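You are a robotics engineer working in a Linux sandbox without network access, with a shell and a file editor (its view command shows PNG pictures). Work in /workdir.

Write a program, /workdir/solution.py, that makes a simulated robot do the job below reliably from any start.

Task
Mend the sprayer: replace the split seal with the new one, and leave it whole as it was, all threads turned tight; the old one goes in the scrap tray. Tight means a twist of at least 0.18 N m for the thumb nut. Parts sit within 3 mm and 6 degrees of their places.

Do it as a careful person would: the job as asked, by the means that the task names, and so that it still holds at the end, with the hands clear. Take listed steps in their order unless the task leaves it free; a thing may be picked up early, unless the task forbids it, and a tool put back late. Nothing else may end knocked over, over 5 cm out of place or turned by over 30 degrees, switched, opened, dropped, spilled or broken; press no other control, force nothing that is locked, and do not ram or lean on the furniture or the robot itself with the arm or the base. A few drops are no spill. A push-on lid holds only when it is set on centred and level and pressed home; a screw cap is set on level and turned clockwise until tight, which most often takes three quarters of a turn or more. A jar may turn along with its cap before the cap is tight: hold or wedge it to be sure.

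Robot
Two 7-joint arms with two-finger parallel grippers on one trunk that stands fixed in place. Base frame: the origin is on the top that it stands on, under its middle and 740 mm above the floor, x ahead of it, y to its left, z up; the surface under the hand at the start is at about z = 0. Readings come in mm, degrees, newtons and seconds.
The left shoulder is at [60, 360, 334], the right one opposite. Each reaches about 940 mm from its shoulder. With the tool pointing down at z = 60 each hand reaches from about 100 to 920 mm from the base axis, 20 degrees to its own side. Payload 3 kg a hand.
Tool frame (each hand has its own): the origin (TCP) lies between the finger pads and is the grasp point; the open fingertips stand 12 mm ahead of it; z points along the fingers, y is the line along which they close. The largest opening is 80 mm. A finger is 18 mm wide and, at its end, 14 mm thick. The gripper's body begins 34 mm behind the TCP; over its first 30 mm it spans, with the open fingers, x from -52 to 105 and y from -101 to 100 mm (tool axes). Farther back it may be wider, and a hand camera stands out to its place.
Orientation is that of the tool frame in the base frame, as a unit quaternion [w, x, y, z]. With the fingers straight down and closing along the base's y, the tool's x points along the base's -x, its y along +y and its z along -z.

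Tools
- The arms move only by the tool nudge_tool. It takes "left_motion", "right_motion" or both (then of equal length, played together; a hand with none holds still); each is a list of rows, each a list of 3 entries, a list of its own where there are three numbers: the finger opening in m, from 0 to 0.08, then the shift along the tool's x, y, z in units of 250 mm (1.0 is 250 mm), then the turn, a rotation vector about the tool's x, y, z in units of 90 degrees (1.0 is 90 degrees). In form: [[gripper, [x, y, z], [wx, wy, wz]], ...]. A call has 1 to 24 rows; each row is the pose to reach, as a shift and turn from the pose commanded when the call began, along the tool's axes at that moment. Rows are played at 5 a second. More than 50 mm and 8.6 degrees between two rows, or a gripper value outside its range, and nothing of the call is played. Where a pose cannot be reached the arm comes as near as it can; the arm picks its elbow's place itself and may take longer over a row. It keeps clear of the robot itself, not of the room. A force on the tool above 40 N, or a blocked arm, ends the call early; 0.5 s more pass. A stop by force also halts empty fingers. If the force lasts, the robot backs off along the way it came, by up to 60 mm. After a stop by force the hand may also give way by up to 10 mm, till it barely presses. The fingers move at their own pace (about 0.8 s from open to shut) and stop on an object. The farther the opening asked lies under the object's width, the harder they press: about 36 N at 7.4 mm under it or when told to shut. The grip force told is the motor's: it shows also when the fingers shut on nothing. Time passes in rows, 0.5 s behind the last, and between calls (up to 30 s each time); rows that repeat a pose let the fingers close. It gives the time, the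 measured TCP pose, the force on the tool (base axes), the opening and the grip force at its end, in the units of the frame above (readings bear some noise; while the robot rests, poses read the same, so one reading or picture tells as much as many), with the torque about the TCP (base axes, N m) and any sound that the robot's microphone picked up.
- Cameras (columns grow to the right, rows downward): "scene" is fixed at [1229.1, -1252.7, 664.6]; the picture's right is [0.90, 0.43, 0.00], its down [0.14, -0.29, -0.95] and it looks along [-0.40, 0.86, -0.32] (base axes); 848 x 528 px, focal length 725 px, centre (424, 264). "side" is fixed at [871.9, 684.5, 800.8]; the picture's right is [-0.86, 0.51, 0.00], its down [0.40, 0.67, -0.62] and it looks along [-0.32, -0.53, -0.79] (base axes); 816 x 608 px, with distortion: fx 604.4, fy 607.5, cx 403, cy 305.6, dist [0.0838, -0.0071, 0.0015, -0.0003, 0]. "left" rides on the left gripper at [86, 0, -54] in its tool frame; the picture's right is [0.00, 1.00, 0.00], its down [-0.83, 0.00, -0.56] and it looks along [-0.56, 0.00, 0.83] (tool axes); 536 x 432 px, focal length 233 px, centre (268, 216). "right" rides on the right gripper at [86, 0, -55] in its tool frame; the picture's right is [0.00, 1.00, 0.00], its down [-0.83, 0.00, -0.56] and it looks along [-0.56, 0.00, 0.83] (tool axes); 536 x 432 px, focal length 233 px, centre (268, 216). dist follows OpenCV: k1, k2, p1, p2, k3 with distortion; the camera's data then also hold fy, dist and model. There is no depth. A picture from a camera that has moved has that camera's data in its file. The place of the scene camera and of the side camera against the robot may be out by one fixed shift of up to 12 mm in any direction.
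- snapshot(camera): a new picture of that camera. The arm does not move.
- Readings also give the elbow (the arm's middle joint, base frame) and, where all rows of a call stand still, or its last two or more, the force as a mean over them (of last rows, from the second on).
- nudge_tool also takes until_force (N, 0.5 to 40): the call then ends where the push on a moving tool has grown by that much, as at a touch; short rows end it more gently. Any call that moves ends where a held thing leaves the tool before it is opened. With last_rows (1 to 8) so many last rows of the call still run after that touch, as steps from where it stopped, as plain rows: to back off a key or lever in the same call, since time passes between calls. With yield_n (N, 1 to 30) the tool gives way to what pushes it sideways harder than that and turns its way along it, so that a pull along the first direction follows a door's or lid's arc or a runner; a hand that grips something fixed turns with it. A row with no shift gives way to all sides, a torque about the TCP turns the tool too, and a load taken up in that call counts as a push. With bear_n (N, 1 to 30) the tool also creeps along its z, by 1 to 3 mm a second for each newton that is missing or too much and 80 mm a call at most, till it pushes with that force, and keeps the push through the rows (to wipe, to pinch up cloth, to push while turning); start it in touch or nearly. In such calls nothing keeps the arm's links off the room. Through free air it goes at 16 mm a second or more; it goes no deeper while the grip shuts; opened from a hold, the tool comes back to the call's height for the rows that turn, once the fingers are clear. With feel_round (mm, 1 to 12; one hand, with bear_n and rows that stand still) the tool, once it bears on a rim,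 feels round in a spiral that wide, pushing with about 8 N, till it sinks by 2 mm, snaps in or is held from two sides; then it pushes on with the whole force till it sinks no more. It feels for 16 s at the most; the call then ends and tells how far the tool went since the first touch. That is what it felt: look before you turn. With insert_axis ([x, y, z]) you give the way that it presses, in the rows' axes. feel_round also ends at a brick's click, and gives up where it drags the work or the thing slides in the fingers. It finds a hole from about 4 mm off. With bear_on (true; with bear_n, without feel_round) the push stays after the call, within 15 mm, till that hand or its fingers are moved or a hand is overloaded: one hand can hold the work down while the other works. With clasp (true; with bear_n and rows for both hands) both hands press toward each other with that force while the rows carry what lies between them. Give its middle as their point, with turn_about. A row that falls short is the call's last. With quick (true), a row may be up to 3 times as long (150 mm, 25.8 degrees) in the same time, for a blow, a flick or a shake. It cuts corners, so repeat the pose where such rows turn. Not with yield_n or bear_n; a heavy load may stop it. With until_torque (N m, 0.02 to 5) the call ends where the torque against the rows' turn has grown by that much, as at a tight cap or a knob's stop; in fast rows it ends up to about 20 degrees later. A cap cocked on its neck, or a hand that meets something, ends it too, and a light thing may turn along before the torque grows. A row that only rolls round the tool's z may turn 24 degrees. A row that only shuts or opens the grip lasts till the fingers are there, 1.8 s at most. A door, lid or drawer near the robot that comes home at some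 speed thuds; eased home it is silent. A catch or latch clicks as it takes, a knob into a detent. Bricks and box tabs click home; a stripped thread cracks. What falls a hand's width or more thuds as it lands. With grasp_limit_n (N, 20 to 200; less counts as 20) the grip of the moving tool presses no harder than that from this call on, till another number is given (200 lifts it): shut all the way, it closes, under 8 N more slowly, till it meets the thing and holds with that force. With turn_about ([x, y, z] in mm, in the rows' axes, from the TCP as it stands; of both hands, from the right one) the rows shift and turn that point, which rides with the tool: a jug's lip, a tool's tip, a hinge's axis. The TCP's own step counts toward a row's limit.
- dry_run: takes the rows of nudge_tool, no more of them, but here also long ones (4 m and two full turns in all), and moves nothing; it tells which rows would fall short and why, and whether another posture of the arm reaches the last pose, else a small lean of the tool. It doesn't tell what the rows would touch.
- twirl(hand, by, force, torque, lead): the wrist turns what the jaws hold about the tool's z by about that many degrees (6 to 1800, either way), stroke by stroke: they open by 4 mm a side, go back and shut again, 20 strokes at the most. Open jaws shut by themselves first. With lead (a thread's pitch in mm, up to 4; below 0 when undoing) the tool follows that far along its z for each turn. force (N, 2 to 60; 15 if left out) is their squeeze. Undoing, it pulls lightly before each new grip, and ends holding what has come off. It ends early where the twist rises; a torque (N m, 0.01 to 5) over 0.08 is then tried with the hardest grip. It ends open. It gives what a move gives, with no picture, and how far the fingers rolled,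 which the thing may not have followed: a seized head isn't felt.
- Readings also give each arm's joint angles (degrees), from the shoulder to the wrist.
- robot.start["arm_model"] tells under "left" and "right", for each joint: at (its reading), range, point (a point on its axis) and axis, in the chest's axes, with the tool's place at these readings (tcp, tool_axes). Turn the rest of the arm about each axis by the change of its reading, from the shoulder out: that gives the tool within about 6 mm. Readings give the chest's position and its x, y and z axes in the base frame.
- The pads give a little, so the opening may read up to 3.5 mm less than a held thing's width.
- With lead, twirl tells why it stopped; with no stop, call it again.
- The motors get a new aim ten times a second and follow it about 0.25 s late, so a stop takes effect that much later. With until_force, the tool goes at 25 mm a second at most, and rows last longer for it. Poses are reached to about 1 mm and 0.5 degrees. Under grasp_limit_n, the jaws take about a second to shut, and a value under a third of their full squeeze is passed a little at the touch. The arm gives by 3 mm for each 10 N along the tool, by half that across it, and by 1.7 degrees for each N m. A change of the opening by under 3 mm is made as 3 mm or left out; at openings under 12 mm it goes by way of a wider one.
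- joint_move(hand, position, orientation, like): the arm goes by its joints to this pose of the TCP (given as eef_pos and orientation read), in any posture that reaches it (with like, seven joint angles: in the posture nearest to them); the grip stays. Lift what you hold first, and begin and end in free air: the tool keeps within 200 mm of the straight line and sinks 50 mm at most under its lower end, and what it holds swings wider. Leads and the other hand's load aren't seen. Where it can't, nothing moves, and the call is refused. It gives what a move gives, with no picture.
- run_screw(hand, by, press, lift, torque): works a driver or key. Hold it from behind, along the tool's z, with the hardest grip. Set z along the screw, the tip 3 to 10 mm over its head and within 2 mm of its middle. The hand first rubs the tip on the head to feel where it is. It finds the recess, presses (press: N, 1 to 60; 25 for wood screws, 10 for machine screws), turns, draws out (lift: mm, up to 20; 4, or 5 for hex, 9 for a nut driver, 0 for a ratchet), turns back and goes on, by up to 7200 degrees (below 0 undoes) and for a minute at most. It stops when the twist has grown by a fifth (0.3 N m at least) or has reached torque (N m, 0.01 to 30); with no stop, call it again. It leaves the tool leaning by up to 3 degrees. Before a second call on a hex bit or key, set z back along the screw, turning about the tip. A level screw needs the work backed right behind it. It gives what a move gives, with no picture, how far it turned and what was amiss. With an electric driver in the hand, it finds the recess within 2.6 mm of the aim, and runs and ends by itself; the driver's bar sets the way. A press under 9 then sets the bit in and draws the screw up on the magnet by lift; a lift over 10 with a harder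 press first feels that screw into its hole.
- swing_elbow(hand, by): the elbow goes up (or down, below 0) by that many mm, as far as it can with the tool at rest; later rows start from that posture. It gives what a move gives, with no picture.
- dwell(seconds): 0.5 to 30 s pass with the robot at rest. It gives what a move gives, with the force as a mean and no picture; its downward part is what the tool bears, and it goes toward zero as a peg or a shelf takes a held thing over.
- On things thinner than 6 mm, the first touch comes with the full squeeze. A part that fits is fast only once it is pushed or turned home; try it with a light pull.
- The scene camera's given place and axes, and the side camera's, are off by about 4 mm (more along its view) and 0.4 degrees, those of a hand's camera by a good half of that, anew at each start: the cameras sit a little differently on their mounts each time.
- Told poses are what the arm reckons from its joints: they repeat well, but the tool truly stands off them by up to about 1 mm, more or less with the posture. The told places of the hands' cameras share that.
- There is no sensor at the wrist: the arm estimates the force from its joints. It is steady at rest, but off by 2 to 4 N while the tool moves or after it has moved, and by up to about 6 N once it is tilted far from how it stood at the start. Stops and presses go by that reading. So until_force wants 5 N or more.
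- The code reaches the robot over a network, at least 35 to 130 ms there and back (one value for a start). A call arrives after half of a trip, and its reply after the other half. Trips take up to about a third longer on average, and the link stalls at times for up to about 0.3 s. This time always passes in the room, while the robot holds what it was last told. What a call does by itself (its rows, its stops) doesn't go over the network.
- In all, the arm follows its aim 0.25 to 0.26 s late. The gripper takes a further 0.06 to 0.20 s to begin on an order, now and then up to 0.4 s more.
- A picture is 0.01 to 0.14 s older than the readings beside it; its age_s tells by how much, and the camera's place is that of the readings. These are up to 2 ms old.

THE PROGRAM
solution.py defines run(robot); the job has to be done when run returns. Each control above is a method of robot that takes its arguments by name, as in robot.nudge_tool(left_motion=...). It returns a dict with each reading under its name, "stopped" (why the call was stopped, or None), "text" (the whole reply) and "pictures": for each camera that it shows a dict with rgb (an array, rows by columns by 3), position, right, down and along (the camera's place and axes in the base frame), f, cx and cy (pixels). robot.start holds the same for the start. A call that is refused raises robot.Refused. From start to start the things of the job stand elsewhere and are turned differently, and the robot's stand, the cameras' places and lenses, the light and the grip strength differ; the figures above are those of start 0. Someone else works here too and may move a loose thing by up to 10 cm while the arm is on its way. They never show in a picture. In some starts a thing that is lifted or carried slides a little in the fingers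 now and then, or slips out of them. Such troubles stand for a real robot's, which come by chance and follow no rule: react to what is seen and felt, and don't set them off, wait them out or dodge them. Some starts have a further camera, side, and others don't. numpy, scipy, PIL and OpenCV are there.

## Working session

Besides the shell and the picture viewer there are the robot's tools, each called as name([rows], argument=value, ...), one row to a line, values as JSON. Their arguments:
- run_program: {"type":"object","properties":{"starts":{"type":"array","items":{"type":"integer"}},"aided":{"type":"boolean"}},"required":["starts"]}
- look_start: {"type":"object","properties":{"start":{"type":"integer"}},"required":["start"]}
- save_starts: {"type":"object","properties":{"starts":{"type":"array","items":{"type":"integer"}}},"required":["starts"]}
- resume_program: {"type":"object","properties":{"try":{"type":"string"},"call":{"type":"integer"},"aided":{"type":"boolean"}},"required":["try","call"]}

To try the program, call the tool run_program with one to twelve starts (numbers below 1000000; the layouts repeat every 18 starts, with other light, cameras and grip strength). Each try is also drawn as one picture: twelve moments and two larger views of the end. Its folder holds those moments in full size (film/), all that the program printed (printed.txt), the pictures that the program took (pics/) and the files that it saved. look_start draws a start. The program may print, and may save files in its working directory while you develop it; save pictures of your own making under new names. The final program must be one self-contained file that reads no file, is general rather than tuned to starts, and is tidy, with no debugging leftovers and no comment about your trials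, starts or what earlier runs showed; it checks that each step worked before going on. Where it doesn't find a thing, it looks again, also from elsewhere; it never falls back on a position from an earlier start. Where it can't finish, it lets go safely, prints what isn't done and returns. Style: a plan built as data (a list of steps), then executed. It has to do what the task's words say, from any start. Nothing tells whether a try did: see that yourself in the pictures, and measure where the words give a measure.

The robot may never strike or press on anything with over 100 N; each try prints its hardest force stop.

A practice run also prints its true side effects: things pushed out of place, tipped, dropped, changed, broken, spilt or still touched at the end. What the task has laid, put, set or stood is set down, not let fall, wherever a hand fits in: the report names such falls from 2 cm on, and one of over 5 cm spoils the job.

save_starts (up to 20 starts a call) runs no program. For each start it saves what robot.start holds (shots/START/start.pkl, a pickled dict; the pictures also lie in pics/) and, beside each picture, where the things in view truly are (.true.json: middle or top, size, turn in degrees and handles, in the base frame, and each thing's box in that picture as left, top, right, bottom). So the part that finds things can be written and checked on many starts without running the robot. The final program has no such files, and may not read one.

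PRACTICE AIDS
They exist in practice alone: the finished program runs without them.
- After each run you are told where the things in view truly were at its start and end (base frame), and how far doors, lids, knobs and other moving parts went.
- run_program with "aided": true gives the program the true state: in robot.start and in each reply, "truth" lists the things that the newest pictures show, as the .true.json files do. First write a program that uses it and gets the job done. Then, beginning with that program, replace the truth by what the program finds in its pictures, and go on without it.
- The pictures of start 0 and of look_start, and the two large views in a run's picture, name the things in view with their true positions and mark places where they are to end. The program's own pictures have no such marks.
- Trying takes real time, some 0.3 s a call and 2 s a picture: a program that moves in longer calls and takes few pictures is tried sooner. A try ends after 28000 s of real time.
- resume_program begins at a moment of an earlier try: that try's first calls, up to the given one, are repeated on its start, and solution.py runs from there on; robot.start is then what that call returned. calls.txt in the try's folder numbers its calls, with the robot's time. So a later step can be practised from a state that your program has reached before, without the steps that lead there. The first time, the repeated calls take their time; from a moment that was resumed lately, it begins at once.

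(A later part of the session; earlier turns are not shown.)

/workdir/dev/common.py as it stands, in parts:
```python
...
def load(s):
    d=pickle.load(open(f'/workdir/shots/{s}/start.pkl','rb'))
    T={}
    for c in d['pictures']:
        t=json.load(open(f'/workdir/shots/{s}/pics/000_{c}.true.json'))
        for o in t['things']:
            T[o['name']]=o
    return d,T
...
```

```bash
cd /workdir && ls && ls dev runs out | head -120 && cat dev/lib0.py dev/common.py dev/mont.py
```

```text
dev
out
pics
runs
shots
solution.py
start0
dev:
common.py
lib0.py
mont.py

out:
leaf.png
m.png
scenes.png
valves.png

runs:
002_start1
003_start1
004_start1
005_start1
006_start1
007_start1
008_start1
009_start2
009_start3
009_start4
009_start5
010_start2
010_start4
010_start5
011_start10
011_start11
011_start12
011_start13
011_start14
011_start15
011_start16
011_start17
011_start6
011_start7
011_start8
011_start9
import numpy as np, cv2, time, pickle
from scipy.spatial.transform import Rotation as Rot
def quat_R(q): return Rot.from_quat([q[1],q[2],q[3],q[0]]).as_matrix()
def down(yaw=0.0,pitch=0.0):
    return Rot.from_euler('z',yaw,degrees=True).as_matrix()@np.diag([-1.,1,-1])@Rot.from_euler('y',pitch,degrees=True).as_matrix()
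def yaw_of(R): return np.degrees(np.arctan2(-R[0,1],R[1,1]))
class Arm:
    def __init__(s,robot,hand):
        s.r=robot; s.h=hand; s.take(robot.start); s.sync(); s.g=min(0.08,s.w/1000)
    def take(s,rep):
        s.rep=rep; h=s.h
        s.p=np.array(rep[h+'_eef_pos'],float); s.R=quat_R(rep[h+'_orientation']); s.w=rep[h+'_gripper_width']; s.F=np.array(rep[h+'_wrist_force'],float); s.q=np.array(rep[h+'_joint angles'])
        return rep
    def sync(s): s.cp=s.p.copy(); s.cR=s.R.copy()
    def unwind(s,yaw):
        sg=-1 if s.h=='right' else 1
        y0=yaw_of(s.cR); d=(yaw-y0+180)%360-180
        d=min((d-360,d,d+360),key=lambda v:abs(s.q[6]+sg*v+45))
        n=int(np.ceil(abs(d)/120))
        for i in range(max(n,1)): s.go(None,down(y0+d*(i+1)/max(n,1)))
    def go(s,p=None,R=None,g=None,step=40,hold=0,**kw):
        p=s.cp if p is None else np.array(p,float); R=s.cR if R is None else R
        if g is not None: s.g=g/1000
        while True:
            d=s.cR.T@(p-s.cp); rv=Rot.from_matrix(s.cR.T@R).as_rotvec(degrees=True)
            n=int(max(1,np.ceil(np.linalg.norm(d)/step),np.ceil(np.linalg.norm(rv)/8.4)))
            m=min(n,24-hold)
            rows=[[s.g,list(d*(i+1)/n/250),list(rv*(i+1)/n/90)] for i in range(m)]
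            rows+= [rows[-1]]*hold
            t=time.time()
            rep=s.take(s.r.nudge_tool(**{s.h+'_motion':rows},**kw))
            s.cp=s.cp+s.cR@d*m/n; s.cR=s.cR@Rot.from_rotvec(rv*m/n,degrees=True).as_matrix()
            er=Rot.from_matrix(s.cR.T@s.R).as_rotvec(degrees=True)
            print('go',np.round(s.cp,1),'err',np.round(s.p-s.cp,1),np.round(er,1),'w',s.w,rep[s.h+'_gripper_force'],'F',s.F,'t',rep['time_s'],rep['stopped'] or '')
            if rep['stopped']: s.sync(); return rep
            if np.linalg.norm(s.p-s.cp)>6 or np.linalg.norm(er)>3: print(rep['text']); raise RuntimeError('fell short')
            if m==n: return rep
def truth(rep,name):
    t=rep['truth']; t=t['things'] if isinstance(t,dict) else t
    return [o for o in t if o['name']==name][0]
def brief(r,h='right'):
    keep=[l for l in r['text'].split('\n') if not l.startswith(('left' if h=='right' else 'right','chest',h+'_elbow'))]
    print('   |',' | '.join(keep))
def show(robot,names=None,cam='right'):
    r=robot.snapshot(camera=cam)
    if 'truth' in r:
        t=r['truth']; t=t['things'] if isinstance(t,dict) else t
        for o in t:
            if names is None or o['name'] in names: print('   truth',o['name'],o.get('centre'),o.get('yaw'),o.get('tilt'),o.get('foot_top_z'))
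    return r
import json,pickle,numpy as np,cv2
def load(s):
    d=pickle.load(open(f'/workdir/shots/{s}/start.pkl','rb'))
    T={}
    for c in d['pictures']:
        t=json.load(open(f'/workdir/shots/{s}/pics/000_{c}.true.json'))
        for o in t['things']:
            T[o['name']]=o
    return d,T
def montage(ims,cols,size=None):
    if size: ims=[cv2.resize(i,size,interpolation=cv2.INTER_CUBIC if i.shape[1]<size[0] else cv2.INTER_AREA) for i in ims]
    h=max(i.shape[0] for i in ims); w=max(i.shape[1] for i in ims)
    rows=(len(ims)+cols-1)//cols
    M=np.zeros((rows*h,cols*w,3),np.uint8)
    for k,i in enumerate(ims):
        if i.ndim==2: i=np.dstack([i]*3)
        M[k//cols*h:k//cols*h+i.shape[0],k%cols*w:k%cols*w+i.shape[1]]=i
    return M
def save(p,rgb): cv2.imwrite(p,np.ascontiguousarray(rgb[...,::-1]))
import sys,glob,cv2
sys.path.insert(0,'/workdir/dev')
from common import *
# usage: mont.py run_dir out cols scale [crop x0,y0,x1,y1] [indices]
d,out,cols,scale=sys.argv[1],sys.argv[2],int(sys.argv[3]),float(sys.argv[4])
crop=[int(v) for v in sys.argv[5].split(',')] if len(sys.argv)>5 and sys.argv[5]!='-' else None
fs=sorted(f for f in glob.glob(d+'/pics/*.png') if not f.split('/')[-1].startswith('000_'))
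if len(sys.argv)>6:
    a=sys.argv[6]
    if ':' in a: i,j=a.split(':'); fs=fs[int(i or 0):int(j) if j else None]
    else: fs=[fs[int(i)] for i in a.split(',')]
ims=[]
for f in fs:
    im=cv2.imread(f)[...,::-1]
    if crop: im=im[crop[1]:crop[3],crop[0]:crop[2]]
    im=np.ascontiguousarray(cv2.resize(im,None,fx=scale,fy=scale,interpolation=cv2.INTER_CUBIC if scale>=1 else cv2.INTER_AREA))
    cv2.putText(im,f.split('/')[-1][:-4],(3,14),0,0.5,(255,255,0),1)
    ims.append(im)
save('/workdir/out/'+out,montage(ims,cols)); print(len(ims))
```

```bash
cd /workdir && wc solution.py && sed -n '/^def run/,$p' solution.py
```

```text
 133  476 7910 solution.py
def run(robot):
    T0=time.time()
    a=Arm(robot,'right'); b=Arm(robot,'left')
    known={}; held=[None,None,None]
    def upd(r):
        t=r['truth']; t=t['things'] if isinstance(t,dict) else t
        for o in t:
            n=o['name']
            if 'centre' not in o or not any(k in n for k in ('seal','spray','nut','bumper','diffuser','tray','board')): continue
            if n==held[0]:
                h=held[1]; off=np.array(o['centre'])-np.array(r[h.h+'_eef_pos'])
                if held[2] is not None and (np.linalg.norm(off-held[2])>1.8 or o['tilt']>2): print('EVENT slide',n,np.round(held[2],1),np.round(off,1),o['tilt'],o['centre'],r['time_s'])
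                held[2]=off
            elif n in known and np.linalg.norm(np.array(o['centre'])-known[n]['centre'])>7: print('EVENT moved',n,known[n]['centre'],o['centre'],o['yaw'],o['tilt'],r['time_s'])
            known[n]=o
    a.hook=b.hook=upd
    upd(robot.start)
    def see(n): return np.array(known[n]['centre'],float)
    def hold(n,h=None): held[:]=[n,h,None]
    def level(h):
        e=h.cp-h.p
        if np.linalg.norm(e)>0.7: t=h.cp.copy(); h.cp=h.p.copy(); h.go(t)
    tray=see('scrap tray'); c=see('thumb nut')
    b.go([tray[0],max(tray[1],c[1]+330),260],down(0))
    a.go([c[0],c[1],175],down(0),g=42); c=see('thumb nut'); a.go([c[0],c[1],175]); level(a); a.go([c[0],c[1],128],hold=1)
    def stroke(deg,**kw):
        n=int(np.ceil(abs(deg)/23.9))
        row=lambda g,t:[g,[0,0,0],[0,0,t/90]]
        rows=[row(0,0)]+[row(0,deg*(i+1)/n) for i in range(n)]+[row(0,deg),row(0.04,deg)]+[row(0.04,deg*(n-1-i)/n) for i in range(n)]
        r=a.take(robot.nudge_tool(right_motion=rows,**kw)); print('stroke',r['time_s'],a.p,a.q,r['stopped'],known['thumb nut']['yaw'],r['right_elbow']); upd(r); return r
    for i in range(6): stroke(-215,grasp_limit_n=30); a.g=0.04
    a.go([c[0],c[1],137])
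    for i in range(4):
        r=a.take(robot.twirl(hand='right',by=-900,force=20,lead=-1.25)); brief(r); upd(r); print('real',time.time()-T0)
        if a.w<28: break
    a.sync(); a.g=0; hold('thumb nut',a)
    a.go([a.p[0],a.p[1],165],grasp_limit_n=25); a.unwind(0)
    def spot(n):
        B=known['white parts board']; bc=np.array(B['centre'][:2]); t=np.radians(B['yaw']-90); u=np.array([np.cos(t),np.sin(t)]); v=np.array([-u[1],u[0]])
        return {'thumb nut':bc-15*u+48*v,'spray face':bc-15*u-48*v,'rubber bumper':bc+75*u-48*v,'brass diffuser':bc+75*u+48*v,'split seal':see('scrap tray')}[n]
    def put(a,n,z,w):
        s=spot(n); a.go([s[0],s[1],165])
        if a.w<w-8: print('EVENT lost',known[n],'\n'*1500); raise SystemExit
        s=spot(n); a.go([s[0],s[1],z+8])
        r=a.go([s[0],s[1],z-8],step=2,until_force=5); hold(None)
        a.go(g=min(80,w+20),hold=1); a.go([s[0],s[1],165])
    put(a,'thumb nut',21,27)
    for n,z,w,zp in (('spray face',121,19,27),('rubber bumper',109.5,58,22),('brass diffuser',98,36,22),('split seal',92,45,21)):
        print('=====',n)
        h=a
        if n=='split seal':
            s=spot('thumb nut'); a.go([s[0],s[1],220]); h=b; b.go([c[0],c[1],260])
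        p=see(n); h.go([p[0],p[1],165],g=min(80,w+20)); p=see(n); h.go([p[0],p[1],165]); level(h); h.go([p[0],p[1],z],hold=1)
        h.go(g=0,hold=1,grasp_limit_n=22); hold(n,h); upd(h.rep)
        h.go([p[0],p[1],145],step=8); h.go([p[0],p[1],165])
        put(h,n,zp,w)
    c=see('spray valve'); t=np.radians(known['spray valve']['yaw']); c=c+33.4*np.array([np.cos(t),np.sin(t),0])
    b.go([tray[0],max(tray[1],c[1]+330),260])
    print('real',time.time()-T0)
    for n,w,H,grip,seat in (('new seal',45,9,12.5,75.3),('brass diffuser',36,11,14,84),('rubber bumper',58,13,14.5,95),('spray face',19,17,19,102),('thumb nut',27,15,14.5,119)):
        print('=====',n)
        p=see(n); yaw=180 if n=='thumb nut' else 0
        a.go([a.cp[0],a.cp[1],165]); a.go([p[0],p[1],165],g=min(80,w+20)); p=see(n)
        if yaw: a.unwind(yaw)
        foot=known[n]['foot_top_z'][0]
        a.go([p[0],p[1],60]); p=see(n); a.go([p[0],p[1],60]); level(a); a.go([p[0],p[1],foot+grip],hold=1); a.go(g=0,hold=1,grasp_limit_n=22 if 'bumper' in n else 35); hold(n,a); upd(a.rep)
        a.go([p[0],p[1],165]); a.go([c[0],c[1],165])
        if a.w<w-8: print('EVENT lost',known[n],'\n'*1500); raise SystemExit
        off=held[2]*[1,0,0]
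        level(a); a.go([c[0]-off[0],c[1],125+grip+2],hold=1)
        r=a.take(robot.nudge_tool(right_motion=[[0,[0,0,0],[0,0,0]]]*3,bear_n=7,feel_round=3)); print('   |',r['stopped'],a.p,r['time_s']); upd(r); a.sync()
        if n!='thumb nut':
            hold(None); a.go(g=min(80,w+20),hold=1); a.go([a.cp[0],a.cp[1],165])
    print('real',time.time()-T0); hold(None); print('\n'*1500)
    return
    for i in range(6):
        r=a.take(robot.twirl(hand='right',by=150,force=20,lead=1.25,torque=0.26)); brief(r); print('real',time.time()-T0); upd(r)
        a.sync(); a.g=0.042
        if r['stopped']: break
        a.go(None,down(105)); a.go(None,down(180))
    a.g=0.06
    a.go([a.p[0],a.p[1],200])
```

View /workdir/start0/pics/000_scene.png

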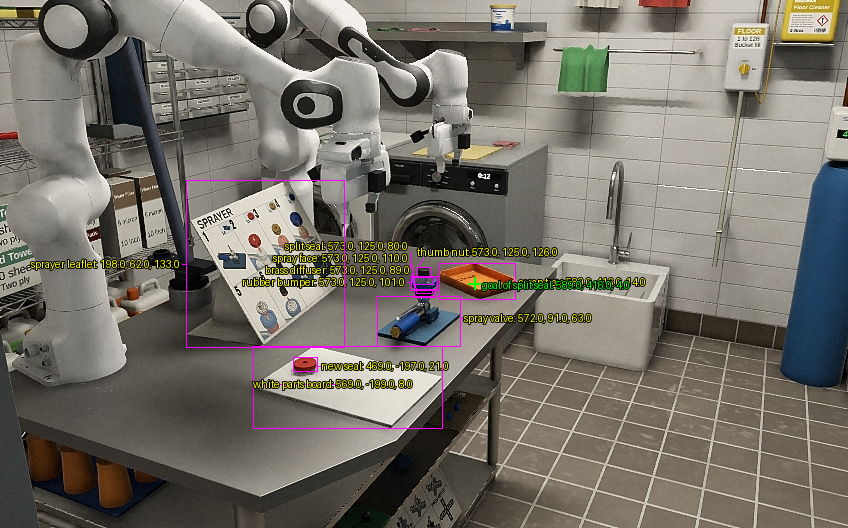

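View /workdir/start0/pics/000_right.png

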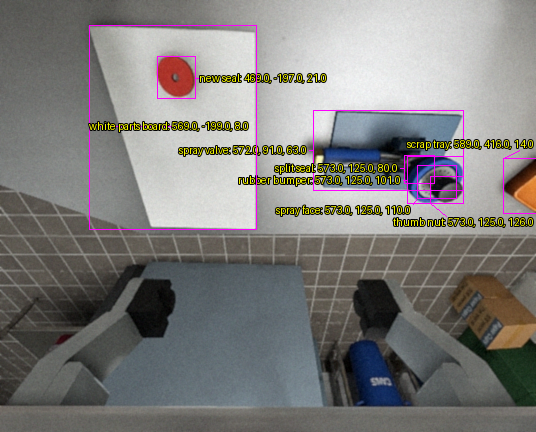

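```bash
cd /workdir && python dev/mont.py runs/009_start3 m.png 4 0.8 - 0:16 && cat start0/pics/000_right.json && cat shots/0/pics/000_right.true.json | head -c 3500
```

```text
16
{"position": [446.1, -81.7, 364.2], "right": [0.0019, 1.0, 0.0006], "down": [0.8269, -0.0019, 0.5623], "along": [0.5623, -0.0006, -0.8269], "f": 233.3, "cx": 268.0, "cy": 216.0, "age_s": 0.09}{"time_s": 0.0, "things": [{"name": "spray valve", "centre": [572.0, 91.0, 63.0], "size": [207.0, 120.0, 125.0], "yaw": 88.0, "tilt": 0, "foot_top_z": [0.0, 125.0], "box": [313, 110, 463, 190]}, {"name": "new seal", "centre": [469.0, -197.0, 21.0], "size": [45.0, 43.0, 9.0], "yaw": 88.0, "tilt": 0, "foot_top_z": [16.0, 25.0], "box": [157, 56, 195, 98]}, {"name": "brass diffuser", "centre": [573.0, 125.0, 89.0], "size": [36.0, 34.0, 11.0], "yaw": 88.0, "tilt": 0, "foot_top_z": [84.0, 95.0]}, {"name": "rubber bumper", "centre": [573.0, 125.0, 101.0], "size": [58.0, 58.0, 13.0], "yaw": 88.0, "tilt": 0, "foot_top_z": [95.0, 108.0], "box": [407, 156, 463, 203]}, {"name": "spray face", "centre": [573.0, 125.0, 110.0], "size": [42.0, 40.0, 17.0], "yaw": 88.0, "tilt": 0, "foot_top_z": [102.0, 119.0], "box": [417, 165, 456, 198]}, {"name": "thumb nut", "centre": [573.0, 125.0, 126.0], "size": [27.0, 27.0, 15.0], "yaw": 88.0, "tilt": 0, "foot_top_z": [119.0, 134.0], "box": [430, 176, 463, 203]}, {"name": "split seal", "centre": [573.0, 125.0, 80.0], "size": [45.0, 43.0, 9.0], "yaw": 88.0, "tilt": 0, "foot_top_z": [75.0, 84.0], "box": [404, 155, 434, 183]}, {"name": "spray scrap", "top": [589.0, 416.0, 4.0], "size": [124.0, 164.0], "yaw": 62.0}, {"name": "scrap tray", "centre": [589.0, 416.0, 14.0], "size": [130.0, 170.0, 28.0], "yaw": 62.0, "tilt": 0, "foot_top_z": [0.0, 28.0], "box": [503, 158, 536, 213]}, {"name":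 "white parts board", "centre": [569.0, -199.0, 8.0], "size": [200.0, 300.0, 16.0], "yaw": 88.0, "tilt": 0, "foot_top_z": [0.0, 16.0], "box": [89, 25, 256, 229]}, {"name": "sprayer leaflet", "centre": [198.0, 62.0, 133.0], "size": [420.0, 193.0, 265.0], "yaw": 97.0, "tilt": 0, "foot_top_z": [0.0, 265.0]}]}
```

View /workdir/out/m.png

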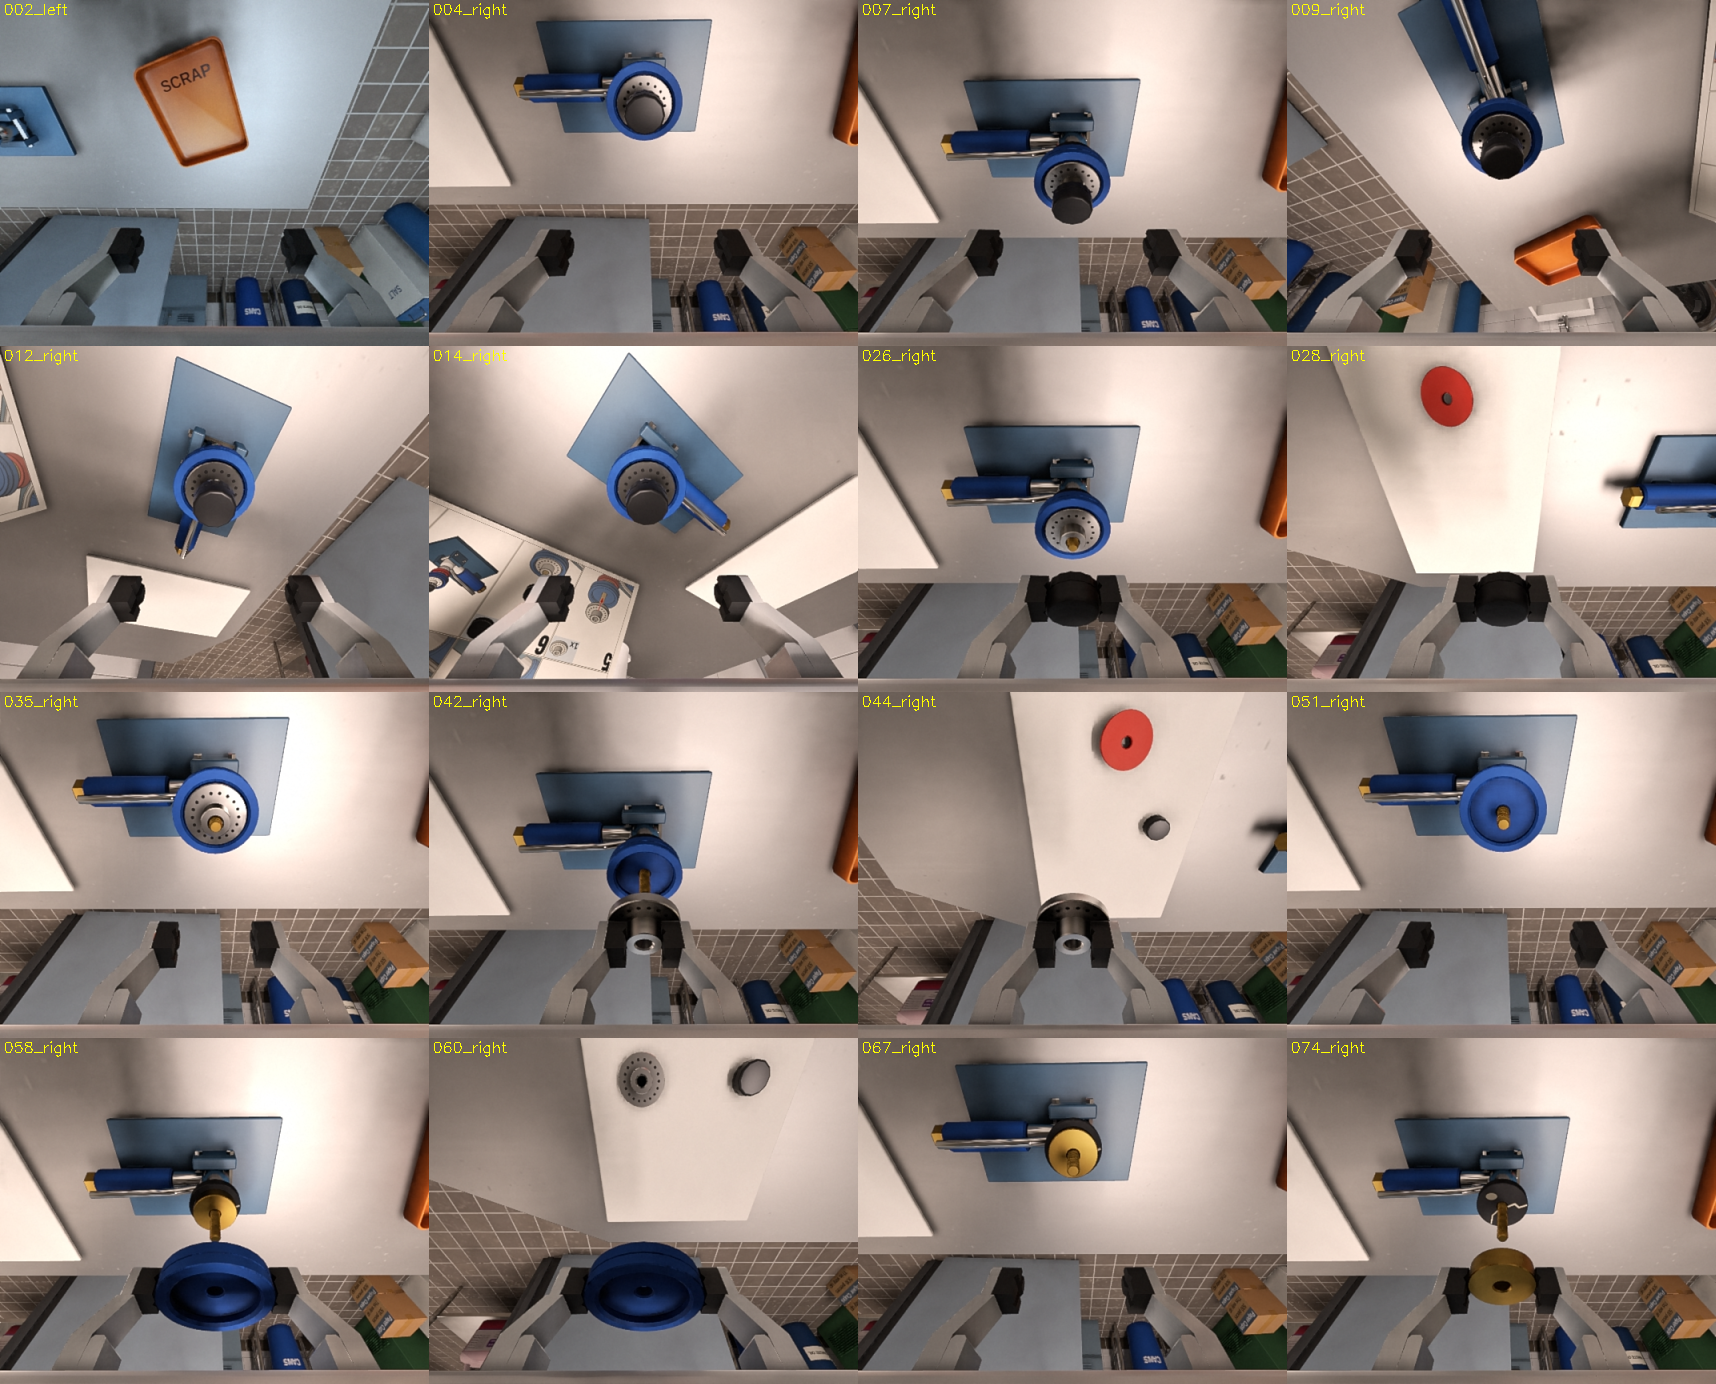

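```bash
cd /workdir && ls runs/009_start3/pics/*.png | wc -l && ls runs/009_start3/pics/*.png | xargs -n1 basename | tr '\n' ' ' && python dev/mont.py runs/009_start3 m.png 8 1.1 168,60,368,400 16:64 && python - <<'E'
import sys; sys.path.insert(0,'dev')
from common import *
for s in range(18):
    d,T=load(s)
    print(s,{c:(round(p['f'],1),p['rgb'].shape[:2],'dist' in p) for c,p in d['pictures'].items() if c in('left','right')},T['thumb nut']['foot_top_z'],T['new seal']['foot_top_z'],np.round(d['right_eef_pos']),np.round(d['left_eef_pos']))
E
```

```text
67
000_left.png 000_right.png 000_scene.png 000_side.png 002_left.png 004_right.png 007_right.png 009_right.png 012_right.png 014_right.png 026_right.png 028_right.png 035_right.png 042_right.png 044_right.png 051_right.png 058_right.png 060_right.png 067_right.png 074_right.png 076_right.png 085_left.png 091_left.png 094_left.png 096_left.png 102_left.png 107_right.png 110_right.png 112_right.png 115_right.png 118_right.png 121_right.png 123_right.png 126_right.png 130_right.png 133_right.png 135_right.png 139_right.png 142_right.png 144_right.png 147_right.png 150_right.png 154_right.png 157_right.png 159_right.png 163_right.png 166_right.png 168_right.png 170_right.png 173_right.png 178_right.png 181_right.png 183_right.png 186_right.png 189_right.png 192_right.png 194_right.png 197_right.png 201_right.png 204_right.png 206_right.png 210_right.png 213_right.png 215_right.png 218_right.png 221_right.png 223_right.png 47
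0 {'right': (233.3, (432, 536), False), 'left': (233.3, (432, 536), False)} [119.0, 134.0] [16.0, 25.0] [532. -82. 309.] [483. 467. 303.]
1 {'right': (233.3, (432, 536), False), 'left': (233.3, (432, 536), False)} [119.0, 134.0] [16.0, 25.0] [ 563. -218.  343.] [492. 224. 288.]
2 {'right': (233.3, (432, 536), False), 'left': (233.3, (432, 536), False)} [119.0, 134.0] [16.0, 25.0] [ 630. -208.  304.] [620. 226. 346.]
3 {'right': (233.3, (432, 536), False), 'left': (233.3, (432, 536), False)} [119.0, 134.0] [16.0, 25.0] [ 562. -296.  363.] [577. 138. 354.]
4 {'right': (233.3, (432, 536), False), 'left': (233.3, (432, 536), False)} [119.0, 134.0] [16.0, 25.0] [ 651. -128.  275.] [436. 351. 357.]
5 {'right': (233.3, (432, 536), False), 'left': (233.3, (432, 536), False)} [119.0, 134.0] [16.0, 25.0] [ 562. -100.  307.] [482. 468. 322.]
6 {'right': (233.3, (432, 536), False), 'left': (233.3, (432, 536), False)} [119.0, 134.0] [16.0, 25.0] [ 563. -180.  364.] [437. 349. 332.]
7 {'right': (233.3, (432, 536), False), 'left': (233.3, (432, 536), False)} [119.0, 134.0] [16.0, 25.0] [ 607. -228.  286.] [472. 296. 342.]
8 {'right': (233.3, (432, 536), False), 'left': (233.3, (432, 536), False)} [119.0, 134.0] [16.0, 25.0] [ 542. -171.  276.] [495. 310. 363.]
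9 {'right': (233.3, (432, 536), False), 'left': (233.3, (432, 536), False)} [119.0, 134.0] [16.0, 25.0] [630. -19. 296.] [461. 489. 373.]
10 {'right': (233.3, (432, 536), False), 'left': (233.3, (432, 536), False)} [119.0, 134.0] [16.0, 25.0] [554. -82. 328.] [475. 296. 273.]
11 {'right': (233.3, (432, 536), False), 'left': (233.3, (432, 536), False)} [119.0, 134.0] [16.0, 25.0] [ 659. -157.  270.] [530. 374. 333.]
12 {'right': (233.3, (432, 536), False), 'left': (233.3, (432, 536), False)} [119.0, 134.0] [16.0, 25.0] [ 631. -159.  276.] [582. 264. 274.]
13 {'right': (233.3, (432, 536), False), 'left': (233.3, (432, 536), False)} [119.0, 134.0] [16.0, 25.0] [554. -79. 328.] [537. 324. 277.]
14 {'right': (233.3, (432, 536), False), 'left': (233.3, (432, 536), False)} [119.0, 134.0] [16.0, 25.0] [ 511. -147.  340.] [432. 356. 338.]
15 {'right': (233.3, (432, 536), False), 'left': (233.3, (432, 536), False)} [119.0, 134.0] [16.0, 25.0] [ 504. -157.  298.] [480. 211. 308.]
16 {'right': (233.3, (432, 536), False), 'left': (233.3, (432, 536), False)} [119.0, 134.0] [16.0, 25.0] [ 541. -166.  306.] [577. 255. 345.]
17 {'right': (233.3, (432, 536), False), 'left': (233.3, (432, 536), False)} [119.0, 134.0] [16.0, 25.0] [ 512. -130.  354.] [600. 310. 276.]
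```

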